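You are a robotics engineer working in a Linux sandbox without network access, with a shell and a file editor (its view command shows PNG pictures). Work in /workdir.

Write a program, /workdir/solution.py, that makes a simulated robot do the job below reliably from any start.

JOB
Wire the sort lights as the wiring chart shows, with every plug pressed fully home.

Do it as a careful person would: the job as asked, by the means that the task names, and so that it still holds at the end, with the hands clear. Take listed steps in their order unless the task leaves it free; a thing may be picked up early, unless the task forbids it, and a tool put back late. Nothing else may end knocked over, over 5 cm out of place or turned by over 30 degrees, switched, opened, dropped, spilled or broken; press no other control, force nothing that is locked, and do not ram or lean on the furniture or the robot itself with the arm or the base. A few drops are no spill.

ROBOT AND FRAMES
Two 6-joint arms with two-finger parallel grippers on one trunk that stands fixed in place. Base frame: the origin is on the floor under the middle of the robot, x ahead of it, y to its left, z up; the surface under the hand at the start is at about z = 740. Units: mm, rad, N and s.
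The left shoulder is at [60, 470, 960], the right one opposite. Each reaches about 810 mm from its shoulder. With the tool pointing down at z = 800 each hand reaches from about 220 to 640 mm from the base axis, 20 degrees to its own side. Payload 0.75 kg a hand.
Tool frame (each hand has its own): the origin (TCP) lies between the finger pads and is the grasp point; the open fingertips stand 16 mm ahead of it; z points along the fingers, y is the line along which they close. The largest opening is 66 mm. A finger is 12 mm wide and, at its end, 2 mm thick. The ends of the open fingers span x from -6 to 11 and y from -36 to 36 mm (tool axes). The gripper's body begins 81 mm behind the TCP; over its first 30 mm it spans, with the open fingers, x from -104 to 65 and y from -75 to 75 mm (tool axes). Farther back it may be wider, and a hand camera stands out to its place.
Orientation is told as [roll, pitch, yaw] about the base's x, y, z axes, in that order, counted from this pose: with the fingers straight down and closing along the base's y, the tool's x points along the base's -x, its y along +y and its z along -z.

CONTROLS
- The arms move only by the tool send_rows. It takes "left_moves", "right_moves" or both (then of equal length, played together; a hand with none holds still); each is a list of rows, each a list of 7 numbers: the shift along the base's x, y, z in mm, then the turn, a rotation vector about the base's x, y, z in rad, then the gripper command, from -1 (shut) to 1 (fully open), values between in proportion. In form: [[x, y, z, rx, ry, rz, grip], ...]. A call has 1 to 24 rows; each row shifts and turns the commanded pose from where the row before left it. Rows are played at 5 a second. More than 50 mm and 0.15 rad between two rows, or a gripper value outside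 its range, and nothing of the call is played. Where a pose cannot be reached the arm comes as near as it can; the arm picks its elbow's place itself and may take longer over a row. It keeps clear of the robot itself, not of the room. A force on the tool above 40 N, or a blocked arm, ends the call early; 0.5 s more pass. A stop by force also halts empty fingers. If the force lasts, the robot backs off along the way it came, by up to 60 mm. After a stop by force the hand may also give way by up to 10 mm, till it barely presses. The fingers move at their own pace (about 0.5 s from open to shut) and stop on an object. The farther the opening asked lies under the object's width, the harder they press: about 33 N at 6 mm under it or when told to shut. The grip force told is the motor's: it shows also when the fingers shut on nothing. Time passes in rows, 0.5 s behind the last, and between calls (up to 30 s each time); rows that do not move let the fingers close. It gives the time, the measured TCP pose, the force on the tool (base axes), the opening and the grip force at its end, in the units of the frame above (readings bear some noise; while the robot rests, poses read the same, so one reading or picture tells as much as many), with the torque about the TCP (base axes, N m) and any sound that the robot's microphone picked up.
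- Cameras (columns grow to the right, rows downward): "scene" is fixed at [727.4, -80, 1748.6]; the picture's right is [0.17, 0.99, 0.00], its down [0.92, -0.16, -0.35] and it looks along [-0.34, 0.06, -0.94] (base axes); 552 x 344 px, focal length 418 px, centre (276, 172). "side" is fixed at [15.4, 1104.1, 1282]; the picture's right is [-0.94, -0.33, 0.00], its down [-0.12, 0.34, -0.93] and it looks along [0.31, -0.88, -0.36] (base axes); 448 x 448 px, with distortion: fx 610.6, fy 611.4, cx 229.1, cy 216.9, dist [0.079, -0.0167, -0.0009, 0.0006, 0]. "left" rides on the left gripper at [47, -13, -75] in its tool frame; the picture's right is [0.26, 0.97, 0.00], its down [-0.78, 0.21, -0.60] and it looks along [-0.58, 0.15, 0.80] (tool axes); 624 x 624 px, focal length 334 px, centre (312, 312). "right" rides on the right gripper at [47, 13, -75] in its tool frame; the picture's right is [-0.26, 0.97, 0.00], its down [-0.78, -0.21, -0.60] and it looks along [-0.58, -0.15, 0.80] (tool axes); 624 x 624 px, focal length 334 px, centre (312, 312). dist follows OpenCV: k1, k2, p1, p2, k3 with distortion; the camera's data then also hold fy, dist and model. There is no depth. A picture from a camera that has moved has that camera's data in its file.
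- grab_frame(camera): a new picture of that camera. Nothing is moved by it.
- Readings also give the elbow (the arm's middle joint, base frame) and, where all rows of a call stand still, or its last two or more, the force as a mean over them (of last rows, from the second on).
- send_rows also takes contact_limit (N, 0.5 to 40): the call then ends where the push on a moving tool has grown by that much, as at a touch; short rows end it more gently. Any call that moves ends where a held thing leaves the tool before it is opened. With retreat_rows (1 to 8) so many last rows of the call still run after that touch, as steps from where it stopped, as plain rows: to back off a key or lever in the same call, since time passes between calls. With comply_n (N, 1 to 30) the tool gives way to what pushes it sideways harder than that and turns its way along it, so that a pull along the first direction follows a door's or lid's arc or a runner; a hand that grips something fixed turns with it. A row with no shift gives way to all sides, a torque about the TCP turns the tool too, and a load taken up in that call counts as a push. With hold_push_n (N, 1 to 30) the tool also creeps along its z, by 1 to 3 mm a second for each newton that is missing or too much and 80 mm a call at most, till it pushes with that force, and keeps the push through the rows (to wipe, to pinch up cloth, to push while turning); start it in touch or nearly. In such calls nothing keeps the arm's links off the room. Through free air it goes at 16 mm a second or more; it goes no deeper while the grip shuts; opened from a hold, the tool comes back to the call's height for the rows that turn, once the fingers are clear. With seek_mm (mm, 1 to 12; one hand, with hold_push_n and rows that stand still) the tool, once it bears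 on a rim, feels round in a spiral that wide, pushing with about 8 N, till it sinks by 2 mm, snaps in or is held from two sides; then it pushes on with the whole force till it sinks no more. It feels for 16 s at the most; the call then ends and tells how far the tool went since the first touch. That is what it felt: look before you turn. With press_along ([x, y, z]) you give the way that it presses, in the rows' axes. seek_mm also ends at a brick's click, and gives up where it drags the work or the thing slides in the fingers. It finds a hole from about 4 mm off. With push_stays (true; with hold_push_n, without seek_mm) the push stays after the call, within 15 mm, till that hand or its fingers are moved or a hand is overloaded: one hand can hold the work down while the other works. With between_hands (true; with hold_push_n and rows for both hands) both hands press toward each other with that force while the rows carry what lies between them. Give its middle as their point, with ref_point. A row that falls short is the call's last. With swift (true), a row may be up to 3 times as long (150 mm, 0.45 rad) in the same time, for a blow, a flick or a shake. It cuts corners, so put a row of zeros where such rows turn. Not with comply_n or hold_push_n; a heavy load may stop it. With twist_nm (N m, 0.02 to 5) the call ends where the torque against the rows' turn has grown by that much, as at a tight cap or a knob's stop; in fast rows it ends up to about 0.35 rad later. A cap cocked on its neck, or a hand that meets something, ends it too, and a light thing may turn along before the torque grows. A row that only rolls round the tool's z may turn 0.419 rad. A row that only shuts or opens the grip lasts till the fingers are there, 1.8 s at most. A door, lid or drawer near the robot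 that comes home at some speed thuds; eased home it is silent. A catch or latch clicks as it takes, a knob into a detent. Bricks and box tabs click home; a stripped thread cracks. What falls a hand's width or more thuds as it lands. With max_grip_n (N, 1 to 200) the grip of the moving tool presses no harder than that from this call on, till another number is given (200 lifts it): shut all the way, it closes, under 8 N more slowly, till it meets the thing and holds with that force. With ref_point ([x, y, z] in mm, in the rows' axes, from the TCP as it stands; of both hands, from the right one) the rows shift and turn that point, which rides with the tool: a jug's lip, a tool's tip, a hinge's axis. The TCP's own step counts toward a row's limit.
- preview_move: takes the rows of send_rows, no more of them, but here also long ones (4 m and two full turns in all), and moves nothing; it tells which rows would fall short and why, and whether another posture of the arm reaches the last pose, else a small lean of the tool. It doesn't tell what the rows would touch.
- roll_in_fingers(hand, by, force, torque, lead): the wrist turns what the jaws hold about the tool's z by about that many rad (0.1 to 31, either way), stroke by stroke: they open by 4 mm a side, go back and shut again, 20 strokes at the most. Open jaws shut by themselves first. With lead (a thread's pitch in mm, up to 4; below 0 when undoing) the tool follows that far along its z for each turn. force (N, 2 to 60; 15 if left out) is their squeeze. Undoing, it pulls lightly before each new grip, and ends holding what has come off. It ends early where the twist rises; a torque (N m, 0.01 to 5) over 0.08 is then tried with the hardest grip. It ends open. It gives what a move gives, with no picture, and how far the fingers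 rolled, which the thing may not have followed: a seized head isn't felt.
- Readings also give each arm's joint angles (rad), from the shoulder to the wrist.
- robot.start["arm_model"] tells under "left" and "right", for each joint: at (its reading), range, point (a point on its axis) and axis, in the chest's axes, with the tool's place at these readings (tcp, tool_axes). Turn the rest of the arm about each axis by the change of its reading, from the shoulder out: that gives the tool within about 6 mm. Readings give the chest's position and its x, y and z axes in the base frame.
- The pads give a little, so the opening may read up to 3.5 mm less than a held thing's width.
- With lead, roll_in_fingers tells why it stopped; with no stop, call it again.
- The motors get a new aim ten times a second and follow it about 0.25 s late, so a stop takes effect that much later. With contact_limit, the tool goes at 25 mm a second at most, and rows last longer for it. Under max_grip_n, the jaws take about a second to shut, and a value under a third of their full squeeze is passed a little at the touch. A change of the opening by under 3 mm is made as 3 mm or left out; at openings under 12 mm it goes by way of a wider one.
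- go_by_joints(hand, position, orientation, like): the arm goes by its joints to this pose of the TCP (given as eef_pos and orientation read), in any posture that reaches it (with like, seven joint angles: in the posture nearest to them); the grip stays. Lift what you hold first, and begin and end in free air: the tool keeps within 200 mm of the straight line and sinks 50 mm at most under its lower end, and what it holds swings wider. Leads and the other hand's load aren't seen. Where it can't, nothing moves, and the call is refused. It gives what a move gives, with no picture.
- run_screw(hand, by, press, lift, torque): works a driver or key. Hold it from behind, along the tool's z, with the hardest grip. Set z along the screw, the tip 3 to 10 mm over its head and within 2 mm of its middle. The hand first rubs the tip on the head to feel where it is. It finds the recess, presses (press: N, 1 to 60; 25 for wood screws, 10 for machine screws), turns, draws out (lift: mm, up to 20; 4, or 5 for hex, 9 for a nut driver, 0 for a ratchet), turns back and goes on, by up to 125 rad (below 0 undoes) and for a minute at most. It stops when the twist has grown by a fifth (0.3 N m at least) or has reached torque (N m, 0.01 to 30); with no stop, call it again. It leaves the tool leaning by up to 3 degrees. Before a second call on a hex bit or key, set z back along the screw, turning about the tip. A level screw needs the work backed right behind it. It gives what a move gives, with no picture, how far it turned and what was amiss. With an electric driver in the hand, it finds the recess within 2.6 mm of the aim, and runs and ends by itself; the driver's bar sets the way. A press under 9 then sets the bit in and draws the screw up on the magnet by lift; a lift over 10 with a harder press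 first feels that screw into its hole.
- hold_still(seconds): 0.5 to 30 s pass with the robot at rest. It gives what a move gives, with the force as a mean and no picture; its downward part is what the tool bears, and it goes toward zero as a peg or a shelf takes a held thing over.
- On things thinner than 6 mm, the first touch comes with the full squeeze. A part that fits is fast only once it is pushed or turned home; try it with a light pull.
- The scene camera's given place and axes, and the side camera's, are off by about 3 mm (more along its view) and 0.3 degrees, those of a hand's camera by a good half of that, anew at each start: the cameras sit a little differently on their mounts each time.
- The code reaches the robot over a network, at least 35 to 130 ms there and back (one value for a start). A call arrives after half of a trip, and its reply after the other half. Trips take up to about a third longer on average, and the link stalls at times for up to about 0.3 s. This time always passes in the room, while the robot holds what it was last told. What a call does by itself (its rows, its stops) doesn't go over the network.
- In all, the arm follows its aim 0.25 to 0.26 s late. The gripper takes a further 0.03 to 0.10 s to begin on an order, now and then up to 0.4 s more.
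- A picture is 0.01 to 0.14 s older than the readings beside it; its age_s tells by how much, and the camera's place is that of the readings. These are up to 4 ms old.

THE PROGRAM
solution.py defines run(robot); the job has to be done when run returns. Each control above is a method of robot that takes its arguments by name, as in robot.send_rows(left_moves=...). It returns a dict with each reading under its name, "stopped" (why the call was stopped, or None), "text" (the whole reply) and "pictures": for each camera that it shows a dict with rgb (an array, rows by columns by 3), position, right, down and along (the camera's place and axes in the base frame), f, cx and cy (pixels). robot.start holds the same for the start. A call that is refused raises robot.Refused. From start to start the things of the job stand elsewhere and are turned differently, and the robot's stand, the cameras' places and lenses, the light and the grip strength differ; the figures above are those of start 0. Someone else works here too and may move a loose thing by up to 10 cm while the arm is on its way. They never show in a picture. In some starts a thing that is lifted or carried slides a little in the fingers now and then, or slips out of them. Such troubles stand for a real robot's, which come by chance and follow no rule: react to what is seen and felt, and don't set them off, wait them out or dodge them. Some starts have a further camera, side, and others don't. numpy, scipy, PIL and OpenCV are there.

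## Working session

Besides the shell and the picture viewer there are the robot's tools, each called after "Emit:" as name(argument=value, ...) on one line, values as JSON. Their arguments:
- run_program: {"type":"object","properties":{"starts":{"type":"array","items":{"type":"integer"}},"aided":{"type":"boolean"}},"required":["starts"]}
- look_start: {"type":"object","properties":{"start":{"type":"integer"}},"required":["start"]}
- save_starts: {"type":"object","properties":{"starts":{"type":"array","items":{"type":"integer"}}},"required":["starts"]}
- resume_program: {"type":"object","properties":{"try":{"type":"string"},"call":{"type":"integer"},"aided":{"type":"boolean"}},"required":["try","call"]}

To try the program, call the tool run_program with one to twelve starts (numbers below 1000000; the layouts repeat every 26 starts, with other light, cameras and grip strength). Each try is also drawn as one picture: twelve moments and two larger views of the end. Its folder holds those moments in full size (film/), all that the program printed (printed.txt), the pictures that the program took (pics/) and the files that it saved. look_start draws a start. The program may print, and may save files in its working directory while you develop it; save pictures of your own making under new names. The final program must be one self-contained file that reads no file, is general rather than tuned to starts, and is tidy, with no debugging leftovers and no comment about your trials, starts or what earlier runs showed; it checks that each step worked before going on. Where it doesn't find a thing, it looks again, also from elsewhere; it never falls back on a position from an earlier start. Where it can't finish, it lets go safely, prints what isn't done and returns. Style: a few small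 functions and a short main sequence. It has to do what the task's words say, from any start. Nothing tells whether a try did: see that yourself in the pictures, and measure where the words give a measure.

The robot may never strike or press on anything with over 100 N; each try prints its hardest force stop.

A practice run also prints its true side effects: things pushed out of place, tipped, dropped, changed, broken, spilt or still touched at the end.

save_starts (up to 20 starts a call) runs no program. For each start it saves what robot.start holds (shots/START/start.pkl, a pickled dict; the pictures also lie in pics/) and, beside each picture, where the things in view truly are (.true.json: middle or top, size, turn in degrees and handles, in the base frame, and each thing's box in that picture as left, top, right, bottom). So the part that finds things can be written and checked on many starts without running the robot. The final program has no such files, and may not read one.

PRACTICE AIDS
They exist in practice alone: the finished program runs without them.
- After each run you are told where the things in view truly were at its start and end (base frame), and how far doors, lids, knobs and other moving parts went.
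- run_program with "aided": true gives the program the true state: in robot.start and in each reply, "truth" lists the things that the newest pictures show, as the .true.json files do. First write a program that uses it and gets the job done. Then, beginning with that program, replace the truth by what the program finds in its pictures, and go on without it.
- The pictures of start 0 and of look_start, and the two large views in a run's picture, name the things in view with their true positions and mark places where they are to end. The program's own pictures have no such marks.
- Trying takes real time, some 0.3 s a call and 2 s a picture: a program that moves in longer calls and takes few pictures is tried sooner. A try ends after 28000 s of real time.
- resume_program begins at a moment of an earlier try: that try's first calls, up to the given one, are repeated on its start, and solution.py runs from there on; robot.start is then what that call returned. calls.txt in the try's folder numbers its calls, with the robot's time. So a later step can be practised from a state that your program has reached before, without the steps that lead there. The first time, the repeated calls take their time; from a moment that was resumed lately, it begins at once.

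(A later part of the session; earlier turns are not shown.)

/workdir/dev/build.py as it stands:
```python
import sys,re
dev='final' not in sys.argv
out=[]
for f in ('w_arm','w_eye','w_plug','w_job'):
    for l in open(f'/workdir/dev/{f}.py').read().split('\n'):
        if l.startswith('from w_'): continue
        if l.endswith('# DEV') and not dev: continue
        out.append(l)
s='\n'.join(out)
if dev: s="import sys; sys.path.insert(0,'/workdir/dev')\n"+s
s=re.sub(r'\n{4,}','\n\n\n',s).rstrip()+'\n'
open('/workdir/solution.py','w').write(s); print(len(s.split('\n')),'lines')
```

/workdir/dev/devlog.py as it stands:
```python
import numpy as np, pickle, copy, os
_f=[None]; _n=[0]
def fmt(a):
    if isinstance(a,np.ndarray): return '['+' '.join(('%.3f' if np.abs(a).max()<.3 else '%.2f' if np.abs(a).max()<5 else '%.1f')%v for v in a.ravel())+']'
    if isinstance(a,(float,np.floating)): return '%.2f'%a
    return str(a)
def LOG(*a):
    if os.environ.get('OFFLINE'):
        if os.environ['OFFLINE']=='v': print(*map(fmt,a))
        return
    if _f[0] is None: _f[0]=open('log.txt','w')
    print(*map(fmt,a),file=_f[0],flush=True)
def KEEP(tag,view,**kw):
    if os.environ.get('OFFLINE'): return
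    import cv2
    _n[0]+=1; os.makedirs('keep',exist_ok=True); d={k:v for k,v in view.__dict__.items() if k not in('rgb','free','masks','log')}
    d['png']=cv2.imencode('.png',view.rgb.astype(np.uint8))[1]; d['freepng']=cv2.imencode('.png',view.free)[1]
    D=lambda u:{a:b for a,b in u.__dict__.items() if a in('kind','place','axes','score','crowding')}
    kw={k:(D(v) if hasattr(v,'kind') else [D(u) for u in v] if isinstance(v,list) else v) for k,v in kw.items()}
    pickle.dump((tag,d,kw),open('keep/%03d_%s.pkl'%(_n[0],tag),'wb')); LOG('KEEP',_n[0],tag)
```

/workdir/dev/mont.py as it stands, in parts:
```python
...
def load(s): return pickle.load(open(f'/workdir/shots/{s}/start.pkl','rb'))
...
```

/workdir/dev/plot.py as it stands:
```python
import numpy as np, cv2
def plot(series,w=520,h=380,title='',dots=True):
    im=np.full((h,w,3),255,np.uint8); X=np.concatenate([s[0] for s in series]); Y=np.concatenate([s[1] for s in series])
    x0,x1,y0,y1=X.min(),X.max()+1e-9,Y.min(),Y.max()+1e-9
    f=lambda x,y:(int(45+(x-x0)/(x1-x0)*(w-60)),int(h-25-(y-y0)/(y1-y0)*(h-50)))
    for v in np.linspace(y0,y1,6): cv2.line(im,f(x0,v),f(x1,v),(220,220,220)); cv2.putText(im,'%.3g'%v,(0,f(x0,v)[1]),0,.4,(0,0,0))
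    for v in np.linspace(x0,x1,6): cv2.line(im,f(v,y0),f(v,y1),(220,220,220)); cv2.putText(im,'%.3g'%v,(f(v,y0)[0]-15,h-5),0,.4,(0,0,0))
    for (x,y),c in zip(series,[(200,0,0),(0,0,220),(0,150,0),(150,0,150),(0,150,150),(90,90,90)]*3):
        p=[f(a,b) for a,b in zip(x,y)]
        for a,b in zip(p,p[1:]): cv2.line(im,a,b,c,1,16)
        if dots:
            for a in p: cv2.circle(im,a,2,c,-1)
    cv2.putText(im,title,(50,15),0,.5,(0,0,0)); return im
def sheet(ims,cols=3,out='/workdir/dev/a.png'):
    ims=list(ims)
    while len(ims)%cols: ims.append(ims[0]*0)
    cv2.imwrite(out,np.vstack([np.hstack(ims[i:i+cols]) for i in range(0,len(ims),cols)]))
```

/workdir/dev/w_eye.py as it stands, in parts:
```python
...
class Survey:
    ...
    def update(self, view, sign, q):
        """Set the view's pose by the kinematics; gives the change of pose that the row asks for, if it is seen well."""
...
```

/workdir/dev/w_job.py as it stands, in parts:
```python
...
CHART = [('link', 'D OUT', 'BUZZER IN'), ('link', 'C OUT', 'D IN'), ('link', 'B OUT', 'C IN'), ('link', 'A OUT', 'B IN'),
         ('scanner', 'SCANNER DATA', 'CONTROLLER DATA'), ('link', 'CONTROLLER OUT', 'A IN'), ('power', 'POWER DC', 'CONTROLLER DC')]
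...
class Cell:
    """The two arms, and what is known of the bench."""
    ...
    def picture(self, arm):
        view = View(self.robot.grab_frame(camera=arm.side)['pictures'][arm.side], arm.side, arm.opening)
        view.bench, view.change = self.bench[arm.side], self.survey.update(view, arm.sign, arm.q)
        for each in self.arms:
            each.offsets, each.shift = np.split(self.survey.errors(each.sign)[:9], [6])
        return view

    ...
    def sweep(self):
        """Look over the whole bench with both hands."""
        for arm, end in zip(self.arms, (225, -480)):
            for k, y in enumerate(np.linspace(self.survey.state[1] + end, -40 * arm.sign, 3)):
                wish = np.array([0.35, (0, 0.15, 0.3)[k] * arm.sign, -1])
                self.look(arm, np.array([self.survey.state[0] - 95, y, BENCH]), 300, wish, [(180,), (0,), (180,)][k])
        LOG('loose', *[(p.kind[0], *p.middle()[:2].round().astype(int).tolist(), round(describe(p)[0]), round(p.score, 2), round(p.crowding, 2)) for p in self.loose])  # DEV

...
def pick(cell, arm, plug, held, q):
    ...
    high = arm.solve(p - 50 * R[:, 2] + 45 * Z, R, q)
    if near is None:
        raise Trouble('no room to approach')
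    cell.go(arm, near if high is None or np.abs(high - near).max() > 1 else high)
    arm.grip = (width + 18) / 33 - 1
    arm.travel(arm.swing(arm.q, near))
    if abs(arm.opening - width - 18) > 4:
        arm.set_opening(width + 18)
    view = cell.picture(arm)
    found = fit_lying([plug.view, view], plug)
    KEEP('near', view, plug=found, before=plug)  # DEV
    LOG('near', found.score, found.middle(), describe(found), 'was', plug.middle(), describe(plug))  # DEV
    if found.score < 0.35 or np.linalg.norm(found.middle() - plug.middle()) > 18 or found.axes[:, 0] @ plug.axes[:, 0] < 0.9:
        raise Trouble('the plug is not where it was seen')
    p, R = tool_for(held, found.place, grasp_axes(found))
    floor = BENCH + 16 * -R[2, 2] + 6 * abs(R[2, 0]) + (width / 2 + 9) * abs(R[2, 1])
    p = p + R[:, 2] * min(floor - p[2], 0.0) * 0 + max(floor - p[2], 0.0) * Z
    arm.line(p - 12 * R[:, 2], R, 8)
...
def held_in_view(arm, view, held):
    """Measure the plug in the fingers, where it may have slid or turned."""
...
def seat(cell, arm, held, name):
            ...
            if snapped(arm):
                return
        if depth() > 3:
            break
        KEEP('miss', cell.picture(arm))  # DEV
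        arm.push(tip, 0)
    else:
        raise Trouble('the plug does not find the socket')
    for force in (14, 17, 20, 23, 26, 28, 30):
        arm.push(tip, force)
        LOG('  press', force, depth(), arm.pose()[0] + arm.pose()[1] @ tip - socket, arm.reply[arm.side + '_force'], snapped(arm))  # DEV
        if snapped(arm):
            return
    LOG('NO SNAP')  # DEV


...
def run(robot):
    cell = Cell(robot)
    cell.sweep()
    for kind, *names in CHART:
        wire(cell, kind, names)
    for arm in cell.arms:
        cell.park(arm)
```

View /workdir/dev/a.png

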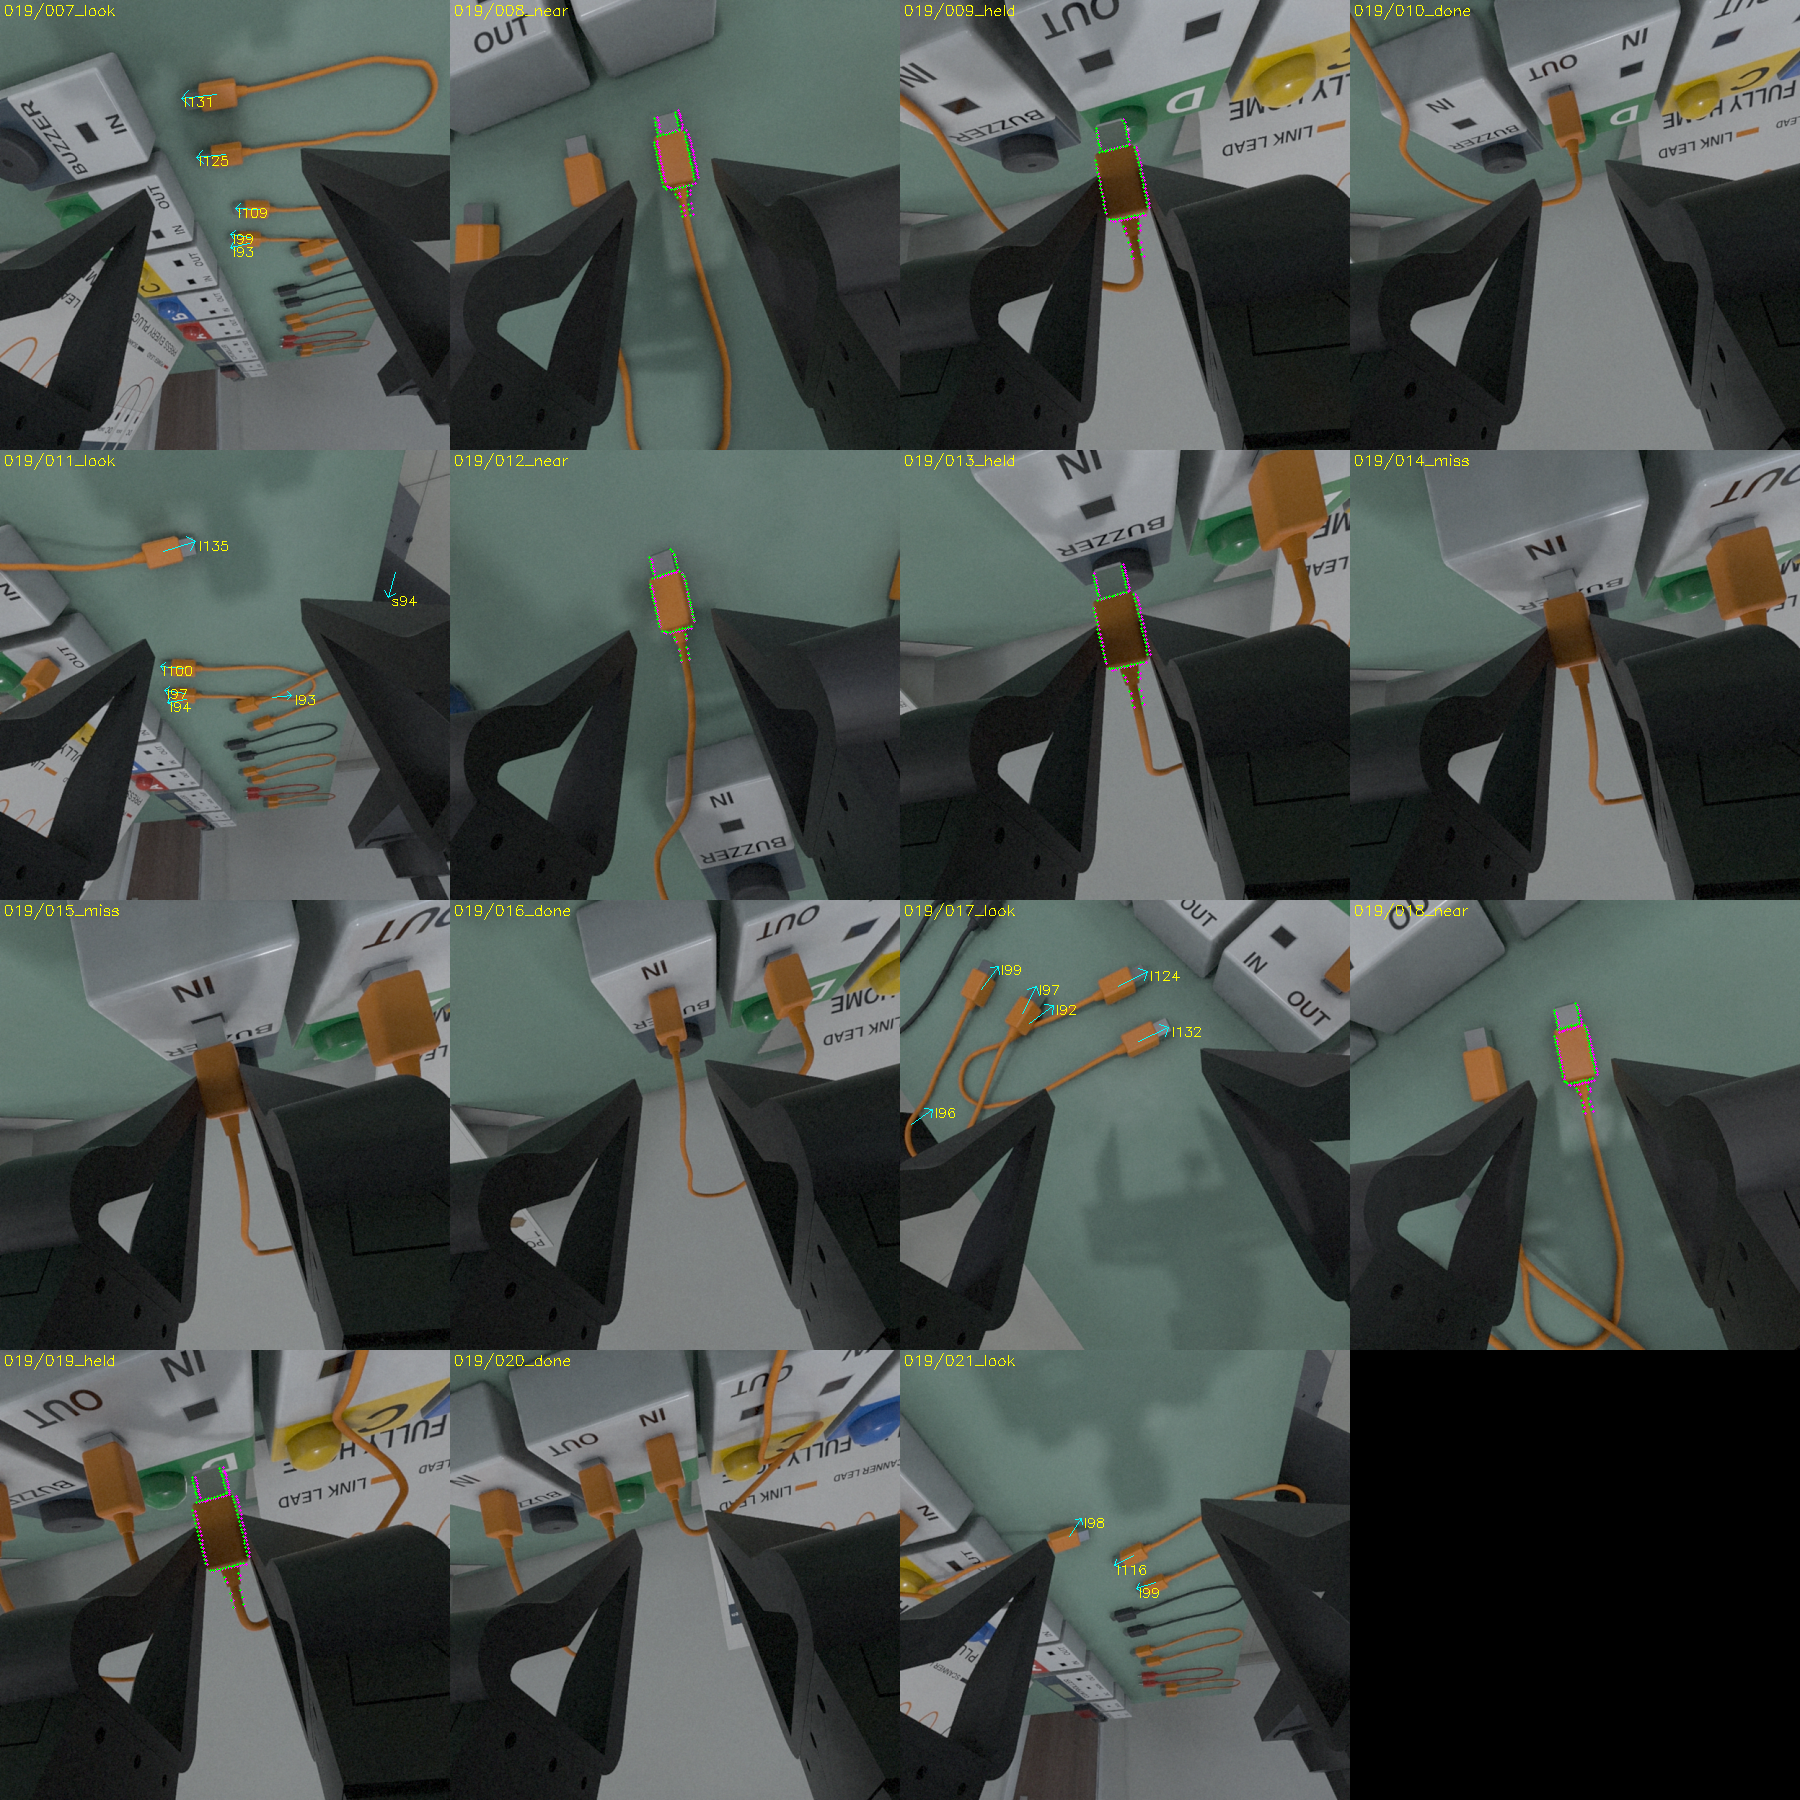

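```bash
cd /workdir && python3 dev/k.py -c 3 -s 600 -r 200,40,300 019 held miss 16 && head -20 runs/019_start0/calls.txt && cat runs/019_start0/printed.txt | head; ls runs/019_start0
```

```text
1 1.8 s go_by_joints
2 4.5 s go_by_joints
3 4.6 s grab_frame
4 7.3 s go_by_joints
5 7.3 s grab_frame
6 10.2 s go_by_joints
7 10.2 s grab_frame
8 12.7 s go_by_joints
9 14.4 s go_by_joints
10 14.5 s grab_frame
11 17.1 s go_by_joints
12 17.2 s grab_frame
13 20.1 s go_by_joints
14 20.2 s grab_frame
15 22.7 s go_by_joints
16 22.8 s grab_frame
17 27.4 s go_by_joints
18 28.8 s send_rows
19 28.9 s grab_frame
20 30.4 s send_rows
Traceback (most recent call last):
  File "solution.py", line 972, in run
    wire(cell, kind, names)
    ~~~~^^^^^^^^^^^^^^^^^^^
  File "solution.py", line 964, in wire
    plug_in(cell, plug, plan_plugging(cell, plug, [name for name in names if name not in cell.seated], False))
calls.txt
film
film.png
keep
log.txt
pics
printed.txt
solution.py
```

View /workdir/dev/a.png

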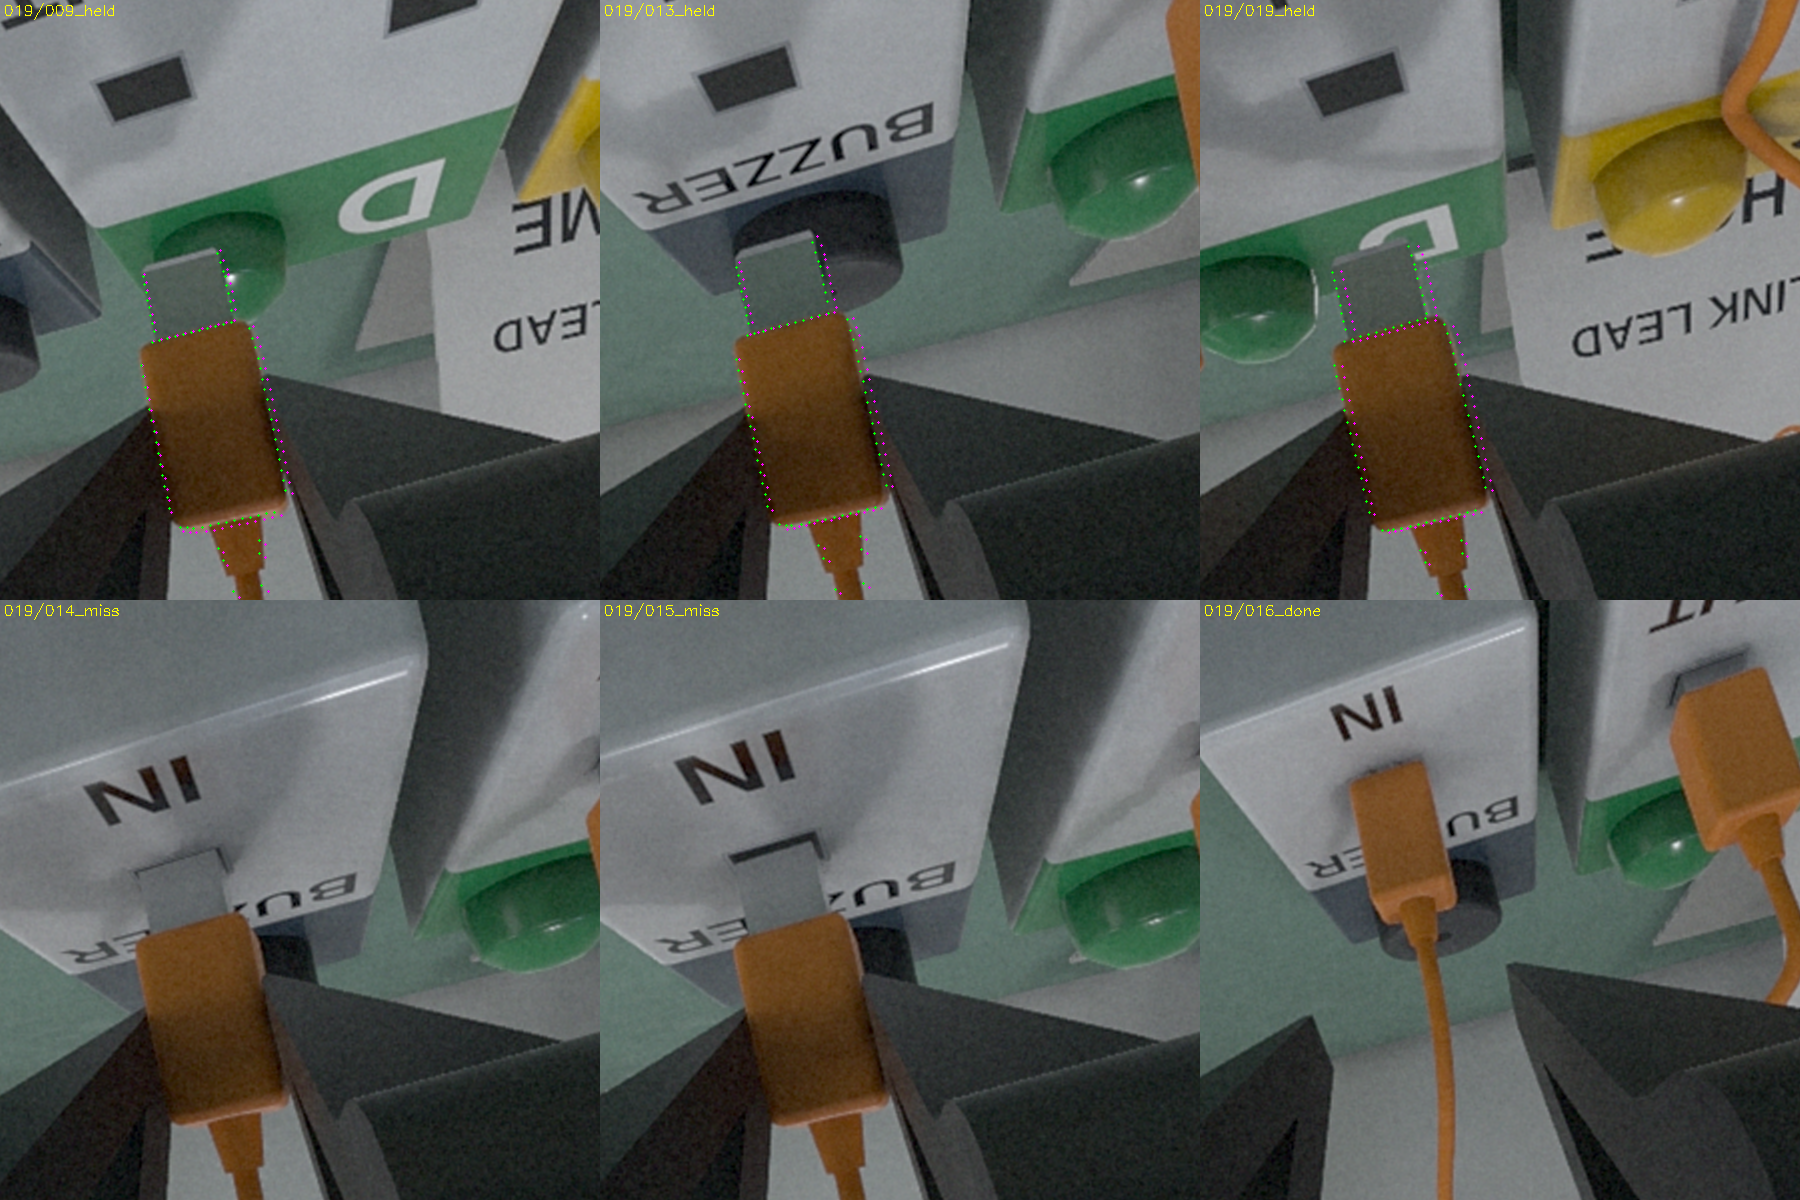

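```bash
cd /workdir && cat >> dev/devlog.py <<'E'

# ---- checkpoints: CHECK(cell,tag,**locals) ; resume with dev/resume.txt = run folder name
_G={}; _calls=[0]
class Counted:
    def __init__(s,r): s.__dict__['r']=r
    def __getattr__(s,k):
        v=getattr(s.r,k)
        if k in('send_rows','go_by_joints','grab_frame','hold_still','preview_move'):
            def f(**kw):
                _calls[0]+=1
                return v(**kw)
            return f
        return v
def _rebuild(name): c=_G[name]; return c.__new__(c)
def _unpng(b):
    import cv2; return cv2.imdecode(b,-1)
def _unpngf(b): return _unpng(b).astype(np.float32)
class _P(pickle.Pickler):
    def persistent_id(s,o): return 'robot' if isinstance(o,Counted) else None
    def reducer_override(s,o):
        import cv2
        if type(o).__name__ in('Cell','Arm','Survey','Plug','View') and not isinstance(o,type):
            d=dict(o.__dict__); d.pop('masks',None)
            if 'reply' in d: d['reply']={k:v for k,v in d['reply'].items() if k!='pictures'}
            return _rebuild,(type(o).__name__,),d
        if isinstance(o,np.ndarray) and o.shape[:2]==(624,624): return (_unpngf if o.dtype==np.float32 else _unpng),(cv2.imencode('.png',o.astype(np.uint8))[1],)
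        return NotImplemented
def CHECK(cell,tag,**kw):
    if os.environ.get('OFFLINE'): return
    os.makedirs('check',exist_ok=True)
    _P(open('check/%04d_%s.pkl'%(_calls[0],tag),'wb')).dump((tag,cell,kw)); LOG('CHECK',_calls[0],tag,max(a.reply['time_s'] for a in cell.arms))
def LOADCHECK(path,G,robot=None):
    _G.update(G); u=pickle.Unpickler(open(path,'rb')); u.persistent_load=lambda _:robot
    return u.load()
def RESUME(robot,G):
    import glob
    if robot.start.get('time_s',1)==0: return None
    run,call=open('/workdir/dev/resume.txt').read().split()[:2]
    tag,cell,kw=LOADCHECK(glob.glob(f'/workdir/runs/{run}*/check/{int(call):04d}_*')[-1],G,robot); _calls[0]=int(call); LOG('RESUMED',run,call,tag)
    if os.path.exists('/workdir/dev/after.py'):
        H=dict(G); H.update(kw); H['cell']=cell; exec(open('/workdir/dev/after.py').read(),H)
        if H.get('END'): raise SystemExit
    return cell
E
python3 - <<'E'
s=open('/workdir/dev/build.py').read()
s=s.replace("""if dev: s="import""","""if dev: s=s.replace("    cell = Cell(robot)\\n    cell.sweep()\\n","    robot = Counted(robot)\\n    cell = RESUME(robot, globals())\\n    if cell is None:\\n        cell = Cell(robot)\\n        cell.sweep()\\n")
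if dev: s="import""")
open('/workdir/dev/build.py','w').write(s)
s=open('/workdir/dev/w_job.py').read()
s=s.replace("""    view = cell.picture(arm)
    held = held_in_view(arm, view, held)""","""    CHECK(cell, 'hover', arm=arm, held=held, name=name)  # DEV
    view = cell.picture(arm)
    held = held_in_view(arm, view, held)""")
s=s.replace("""    for force in (14, 17, 20, 23, 26, 28, 30):""","""    CHECK(cell, 'press', arm=arm, held=held, name=name, socket=socket, R=R)  # DEV
    for force in (14, 17, 20, 23, 26, 28, 30):""")
s=s.replace("    for kind, *names in CHART:\n","    for kind, *names in CHART[:1]:\n")
open('/workdir/dev/w_job.py','w').write(s)
E
python3 dev/build.py
```

```text
980 lines
```

Emit:
run_program(starts=[0,1,2])

```text
start 0: the program crashed; ended at 79 s after 61 calls; force stops 0; side effects: none; picture: runs/020_start0/film.png
truly, at the start (base frame, mm): power lead middle [345.0, 251.0, 743.0]; power plug middle [450.0, 263.0, 746.0], turned -98.0 degrees; power plug middle [443.0, 211.0, 746.0], turned -98.0 degrees; scanner lead middle [327.0, -27.0, 743.0]; scanner plug middle [425.0, 13.0, 746.0], turned -82.0 degrees; scanner plug middle [432.0, -39.0, 746.0], turned -82.0 degrees; link lead middle [302.0, 339.0, 743.0]; link plug middle [408.0, 353.0, 747.0], turned -96.0 degrees; link plug middle [403.0, 302.0, 747.0], turned -96.0 degrees; link lead middle [323.0, 94.0, 743.0]; link plug middle [420.0, 139.0, 747.0], turned -79.0 degrees; link plug middle [430.0, 88.0, 747.0], turned -79.0 degrees; link lead middle [288.0, -156.0, 745.0]; link plug middle [379.0, -95.0, 747.0], turned -70.0 degrees; link plug middle [395.0, -153.0, 750.0], turned -72.0 degrees; link lead middle [366.0, -184.0, 743.0]
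truly, at the end (base frame, mm): power lead middle [345.0, 251.0, 743.0]; power plug middle [450.0, 263.0, 746.0], turned -98.0 degrees; power plug middle [443.0, 211.0, 746.0], turned -98.0 degrees; scanner lead middle [327.0, -27.0, 743.0]; scanner plug middle [425.0, 13.0, 746.0], turned -82.0 degrees; scanner plug middle [432.0, -39.0, 746.0], turned -82.0 degrees; link lead middle [302.0, 339.0, 743.0]; link plug middle [408.0, 353.0, 747.0], turned -96.0 degrees; link plug middle [403.0, 302.0, 747.0], turned -96.0 degrees; link lead middle [323.0, 94.0, 743.0]; link plug middle [420.0, 139.0, 747.0], turned -79.0 degrees; link plug middle [430.0, 88.0, 747.0], turned -79.0 degrees; link lead middle [288.0, -156.0, 745.0]; link plug middle [379.0, -95.0, 747.0], turned -70.0 degrees; link plug middle [395.0, -153.0, 750.0], turned -72.0 degrees; link lead middle [366.0, -184.0, 743.0]
Traceback (most recent call last):
  File "solution.py", line 977, in run
    wire(cell, kind, names)
    ~~~~^^^^^^^^^^^^^^^^^^^
  File "solution.py", line 966, in wire
    plug_in(cell, plug, plan_plugging(cell, plug, [name for name in names if name not in cell.seated], False))
    ~~~~~~~^^^^^^^^^^^^^^^^^^^^^^^^^^^^^^^^^^^^^^^^^^^^^^^^^^^^^^^^^^^^^^^^^^^^^^^^^^^^^^^^^^^^^^^^^^^^^^^^^^^
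  File "solution.py", line 931, in plug_in
    held = pick(cell, arm, plug, held, keys[0])
  File "solution.py", line 840, in pick
    arm.line(p - 12 * R[:, 2], R, 8)
    ~~~~~~~~^^^^^^^^^^^^^^^^^^^^^^^^
  File "solution.py", line 169, in line
    raise Trouble('no straight way')
<run_path>.Trouble: no straight way

start 1: the program crashed; ended at 46 s after 30 calls; force stops 0; side effects: light lead6 a is still touched; picture: runs/020_start1/film.png
truly, at the start (base frame, mm): power lead middle [326.0, 208.0, 743.0]; power plug middle [429.0, 230.0, 746.0], turned -92.0 degrees; power plug middle [428.0, 178.0, 746.0], turned -92.0 degrees; scanner lead middle [266.0, -38.0, 743.0]; scanner plug middle [341.0, 36.0, 747.0], turned -59.0 degrees; scanner plug middle [367.0, -9.0, 746.0], turned -60.0 degrees; link lead middle [303.0, 370.0, 743.0]; link plug middle [404.0, 333.0, 747.0], turned -124.0 degrees; link plug middle [375.0, 290.0, 747.0], turned -124.0 degrees; link lead middle [310.0, 43.0, 743.0]; link plug middle [407.0, 91.0, 747.0], turned -77.0 degrees; link plug middle [418.0, 40.0, 747.0], turned -77.0 degrees; link lead middle [246.0, -187.0, 743.0]; link plug middle [321.0, -110.0, 747.0], turned -58.0 degrees; link plug middle [349.0, -154.0, 747.0], turned -58.0 degrees; link lead middle [321.0, -250.0, 743.0]
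truly, at the end (base frame, mm): power lead middle [326.0, 208.0, 743.0]; power plug middle [429.0, 230.0, 746.0], turned -92.0 degrees; power plug middle [428.0, 178.0, 746.0], turned -92.0 degrees; scanner lead middle [266.0, -38.0, 743.0]; scanner plug middle [341.0, 36.0, 747.0], turned -59.0 degrees; scanner plug middle [367.0, -9.0, 746.0], turned -60.0 degrees; link lead middle [303.0, 370.0, 743.0]; link plug middle [404.0, 333.0, 747.0], turned -124.0 degrees; link plug middle [375.0, 290.0, 747.0], turned -124.0 degrees; link lead middle [310.0, 43.0, 743.0]; link plug middle [407.0, 91.0, 747.0], turned -77.0 degrees; link plug middle [418.0, 40.0, 747.0], turned -77.0 degrees; link lead middle [246.0, -187.0, 743.0]; link plug middle [321.0, -110.0, 747.0], turned -58.0 degrees; link plug middle [349.0, -154.0, 747.0], turned -58.0 degrees; link lead middle [321.0, -250.0, 743.0]
Traceback (most recent call last):
  File "solution.py", line 977, in run
    wire(cell, kind, names)
    ~~~~^^^^^^^^^^^^^^^^^^^
  File "solution.py", line 959, in wire
    plug_in(cell, plug, plan)
    ~~~~~~~^^^^^^^^^^^^^^^^^^
  File "solution.py", line 937, in plug_in
    seat(cell, arm, held, name)
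    ~~~~^^^^^^^^^^^^^^^^^^^^^^^
  File "solution.py", line 893, in seat
    arm.line(goal + 10 * up - R @ tip, R, 6)
    ~~~~~~~~^^^^^^^^^^^^^^^^^^^^^^^^^^^^^^^^
  File "solution.py", line 169, in line
    raise Trouble('no straight way')
<run_path>.Trouble: no straight way

start 2: the program ran to its end; ended at 106 s after 86 calls; force stops 0; side effects: none; picture: runs/020_start2/film.png
truly, at the start (base frame, mm): power lead middle [346.0, 219.0, 743.0]; power plug middle [440.0, 267.0, 746.0], turned -77.0 degrees; power plug middle [452.0, 216.0, 746.0], turned -77.0 degrees; scanner lead middle [342.0, 43.0, 743.0]; scanner plug middle [439.0, 84.0, 746.0], turned -81.0 degrees; scanner plug middle [446.0, 33.0, 746.0], turned -81.0 degrees; link lead middle [271.0, 313.0, 743.0]; link plug middle [378.0, 328.0, 747.0], turned -96.0 degrees; link plug middle [372.0, 276.0, 747.0], turned -96.0 degrees; link lead middle [373.0, 140.0, 743.0]; link plug middle [474.0, 176.0, 747.0], turned -84.0 degrees; link plug middle [479.0, 124.0, 747.0], turned -84.0 degrees; link lead middle [359.0, -105.0, 743.0]; link plug middle [452.0, -51.0, 747.0], turned -73.0 degrees; link plug middle [467.0, -101.0, 747.0], turned -73.0 degrees; link lead middle [354.0, -242.0, 743.0]
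truly, at the end (base frame, mm): power lead middle [346.0, 219.0, 743.0]; power plug middle [440.0, 267.0, 746.0], turned -77.0 degrees; power plug middle [452.0, 216.0, 746.0], turned -77.0 degrees; scanner lead middle [342.0, 43.0, 743.0]; scanner plug middle [439.0, 84.0, 746.0], turned -81.0 degrees; scanner plug middle [446.0, 33.0, 746.0], turned -81.0 degrees; link lead middle [271.0, 313.0, 743.0]; link plug middle [378.0, 328.0, 747.0], turned -96.0 degrees; link plug middle [372.0, 276.0, 747.0], turned -96.0 degrees; link lead middle [373.0, 140.0, 743.0]; link plug middle [474.0, 176.0, 747.0], turned -84.0 degrees; link plug middle [479.0, 124.0, 747.0], turned -84.0 degrees; link lead middle [359.0, -105.0, 743.0]; link plug middle [452.0, -51.0, 747.0], turned -73.0 degrees; link plug middle [467.0, -101.0, 747.0], turned -73.0 degrees; link lead middle [354.0, -242.0, 743.0]
```

```bash
cd /workdir; for r in runs/02*; do echo == $r; cut -c1-200 $r/log.txt | grep "PLAN\|held\|probe\|press\|SNAP\|CHECK\|SECOND\|picked"; wc -l $r/calls.txt; done
```

```text
== runs/020_start0
PLAN D OUT right 52.00 [457.7 -373.0 748.2] [-6.3 1.9 -5.8] landing [334.9 -347.8 740.0]
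picked 15.80 33.00 [13.1 2.2 22.6] planned [15.8 0.0 20.8] 52.02
CHECK 32 hover 49.50
KEEP 9 held
held 0.46 [-0.06 0.74 -1.38] [0.19 -1.95 0.07]
  probe 0 0 6 2.44 [-0.18 -0.39 -2.44] [4.1, 0.1, 4.8] False
  probe 0 0 11 3.77 [-0.45 -0.32 -3.77] [3.0, -0.7, 11.0] False
CHECK 39 press 55.90
  press 14 7.42 [-1.7 -0.2 -7.4] [4.1, 0.9, 12.5] False
  press 17 8.46 [-1.5 -0.2 -8.4] [4.5, -0.3, 18.8] False
  press 20 8.99 [-1.6 -0.1 -9.0] [2.3, -1.0, 22.4] False
  press 23 9.52 [-1.3 -0.2 -9.5] [-0.2, 0.7, 28.1] False
  press 26 10.26 [-1.6 0.1 -10.3] [1.4, -1.3, 33.4] False
  press 28 11.00 [-1.6 0.0 -11.0] [3.2, -2.0, 33.2] False
  press 30 12.05 [-1.7 0.3 -12.0] [6.3, -0.5, 31.7] False
NO SNAP
SECOND [83.9 -24.5 12.9] [174.5 14.2 -40.3] 0.77
PLAN BUZZER IN right 60.00 [418.8 -372.3 752.9] [174.5 14.2 -40.3] landing None
61 runs/020_start0/calls.txt
== runs/020_start1
PLAN BUZZER IN right 56.00 [421.2 -369.0 747.1] [-28.7 0.2 -2.0] landing [290.2 -356.8 740.0]
picked 15.80 33.30 [14.0 2.3 21.6] planned [16.6 0.0 19.7] 55.83
CHECK 29 hover 45.70
KEEP 9 held
held 0.45 [-1.09 1.08 -0.19] [0.62 0.60 1.25]
30 runs/020_start1/calls.txt
== runs/020_start2
PLAN D OUT right 52.00 [444.1 -328.8 748.5] [31.1 2.7 -3.4] landing [343.0 -373.1 740.0]
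picked 15.90 33.30 [12.8 -0.8 21.4] planned [15.8 0.0 20.8] 51.51
CHECK 33 hover 50.00
KEEP 9 held
held 0.48 [0.76 0.36 1.86] [0.8 -8.3 -0.2]
  probe 0 0 6 3.44 [0.45 0.43 -3.44] [-0.9, -2.5, 8.4] False
  probe 0 0 11 6.67 [0.3 0.4 -6.7] [2.9, 0.1, 9.6] False
CHECK 40 press 56.30
  press 14 8.18 [0.2 0.2 -8.2] [1.4, -0.6, 16.1] False
  press 17 9.70 [0.4 0.3 -9.7] [0.4, -1.0, 18.8] False
  press 20 12.53 [0.1 0.0 -12.5] [2.6, -0.3, 19.2] True
SECOND [80.6 12.0 9.0] [178.2 2.9 123.5] 0.75
PLAN BUZZER IN right 64.00 [423.6 -361.0 749.0] [178.2 2.9 123.5] landing None
picked 15.90 33.00 [18.0 0.2 17.7] planned [18.0 0.0 17.3] 64.09
CHECK 65 hover 86.30
KEEP 13 held
held 0.48 [-0.20 1.23 -0.04] [1.28 -0.88 0.17]
  probe 0 0 6 2.51 [-0.23 -0.44 -2.50] [-0.7, -2.3, 6.7] False
  probe 0 0 11 6.49 [-0.6 -0.4 -6.5] [1.6, -1.6, 9.9] False
CHECK 75 press 94.90
  press 14 7.71 [-1.2 -0.6 -7.7] [1.7, -0.7, 13.9] False
  press 17 12.13 [-1.9 -0.6 -12.1] [2.0, -0.5, 17.7] True
86 runs/020_start2/calls.txt
```

```bash
cd /workdir && tail -n 14 runs/020_start0/log.txt | cut -c1-200; echo; tail -n 14 runs/020_start1/log.txt | cut -c1-200; grep -A12 "SECOND" runs/020_start2/log.txt | cut -c1-200; python3 dev/k.py -c 4 -s 450 020 near held 11
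```

```text
jump right [385.2 -375.9 878.0] [0.40 -0.06 2.37 -0.42 0.44 -0.61] [0.000 -0.016 0.001 -0.006 0.007 0.004] 71.90
jump right [399.3 -380.7 871.2] [0.28 -0.06 2.53 -1.02 -0.00 0.30] [0.005 -0.006 -0.001 0.205 0.011 -0.205] 73.30
jump right [413.4 -385.4 864.4] [0.02 0.05 2.46 -1.63 -0.45 1.21] [-0.001 -0.003 -0.001 -0.001 -0.001 -0.006] 75.00
jump right [427.5 -390.1 857.7] [-0.10 0.26 2.14 -2.24 -0.89 2.12] [0.003 -0.007 0.005 -0.000 0.008 -0.002] 76.40
jump right [439.5 -394.1 851.8] [0.02 0.46 1.73 -2.77 -1.27 2.90] [-0.003 -0.004 0.004 0.003 0.005 -0.005] 77.80
follow right 3 [434.9 -387.6 796.7] [0.04 0.56 1.77 -2.74 -1.13 2.84] [-0.002 0.001 -0.003 -0.002 -0.001 -0.004] 79.00
  row 37 45 1.07 [-1.35 0.36 0.04] [0.042 0.162 0.078]
  lying 0 0 0.69 [418.6 -372.2 750.9] [174.7 13.2 1.6]
  lying 20 0 0.68 [418.6 -372.2 750.9] [174.7 13.3 1.4]
  lying 10 35 0.61 [418.5 -371.6 750.1] [176.7 6.8 35.7]
  lying 10 -35 0.65 [418.5 -371.8 751.0] [176.2 8.8 -35.8]
  lying 5 90 0.64 [418.8 -372.0 750.5] [176.3 8.6 107.4]
KEEP 12 near
near 0.69 [418.6 -372.2 750.9] [174.7 13.2 1.6] was [418.8 -372.3 752.9] [174.5 14.2 -40.3]

  settle [0.81 0.69 -0.10]
follow right 3 [412.9 -362.6 755.4] [0.55 0.47 2.27 -1.39 0.50 -0.76] [0.001 -0.003 -0.003 -0.004 -0.002 0.004] 31.00
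picked 15.80 33.30 [14.0 2.3 21.6] planned [16.6 0.0 19.7] 55.83
follow right 3 [407.1 -360.9 814.2] [0.58 0.27 2.29 -1.10 0.60 -1.07] [-0.004 -0.015 -0.000 0.004 0.001 -0.012] 33.20
follow right 7 [376.8 -344.6 1000.0] [0.82 -0.18 2.20 -0.93 1.12 -1.35] [0.001 -0.015 -0.001 0.006 0.009 -0.003] 35.20
follow right 20 [252.7 -356.8 1030.0] [0.99 -0.76 2.42 -0.55 1.17 1.17] [-0.015 -0.031 0.000 0.012 0.002 -0.025] 39.80
follow right 2 [252.7 -356.8 980.0] [0.99 -0.72 2.57 -0.61 1.01 1.29] [-0.010 -0.008 -0.006 0.009 0.002 -0.013] 40.90
follow right 10 [394.2 -371.8 940.0] [0.53 -0.25 2.61 -1.82 0.46 2.22] [-0.003 -0.003 -0.001 -0.005 -0.002 0.004] 43.50
follow right 7 [498.2 -386.8 843.5] [0.30 0.33 2.36 -2.64 0.56 2.92] [-0.006 -0.002 0.001 -0.015 0.002 0.009] 45.70
CHECK 29 hover 45.70
  row 48 55 2.88 [-2.47 -0.55 0.79] [-0.035 0.220 -0.028]
KEEP 9 held
held 0.45 [-1.09 1.08 -0.19] [0.62 0.60 1.25]
socket BUZZER IN [0.54 0.01 -0.72] [0.036 -0.063 -0.012]
SECOND [80.6 12.0 9.0] [178.2 2.9 123.5] 0.75
PLAN BUZZER IN right 64.00 [423.6 -361.0 749.0] [178.2 2.9 123.5] landing None
jump right [452.2 -382.4 844.0] [0.04 0.60 1.54 0.36 1.47 -0.14] [0.004 -0.000 -0.005 -0.007 0.004 0.004] 72.80
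follow right 3 [445.2 -375.9 789.7] [0.05 0.69 1.59 0.38 1.34 -0.19] [-0.002 -0.006 0.001 -0.004 0.002 -0.000] 74.00
  row 0 24 0.00 [0.000 0.000 0.000] [0.000 0.000 0.000]
  lying 0 0 0.73 [422.8 -361.2 747.8] [179.5 1.5 0.9]
KEEP 12 near
near 0.73 [422.8 -361.2 747.8] [179.5 1.5 0.9] was [423.6 -361.0 749.0] [178.2 2.9 123.5]
follow right 5 [437.3 -361.2 768.1] [0.24 0.73 1.53 0.07 1.33 0.24] [-0.002 -0.006 0.005 0.000 -0.003 -0.004] 75.80
  settle [1.54 -1.08 4.42]
  settle [1.61 0.23 0.11]
  settle [1.61 0.23 -0.29]
follow right 3 [432.3 -361.2 755.7] [0.24 0.75 1.56 0.07 1.29 0.23] [-0.001 -0.002 0.003 0.001 -0.003 0.002] 79.20
```

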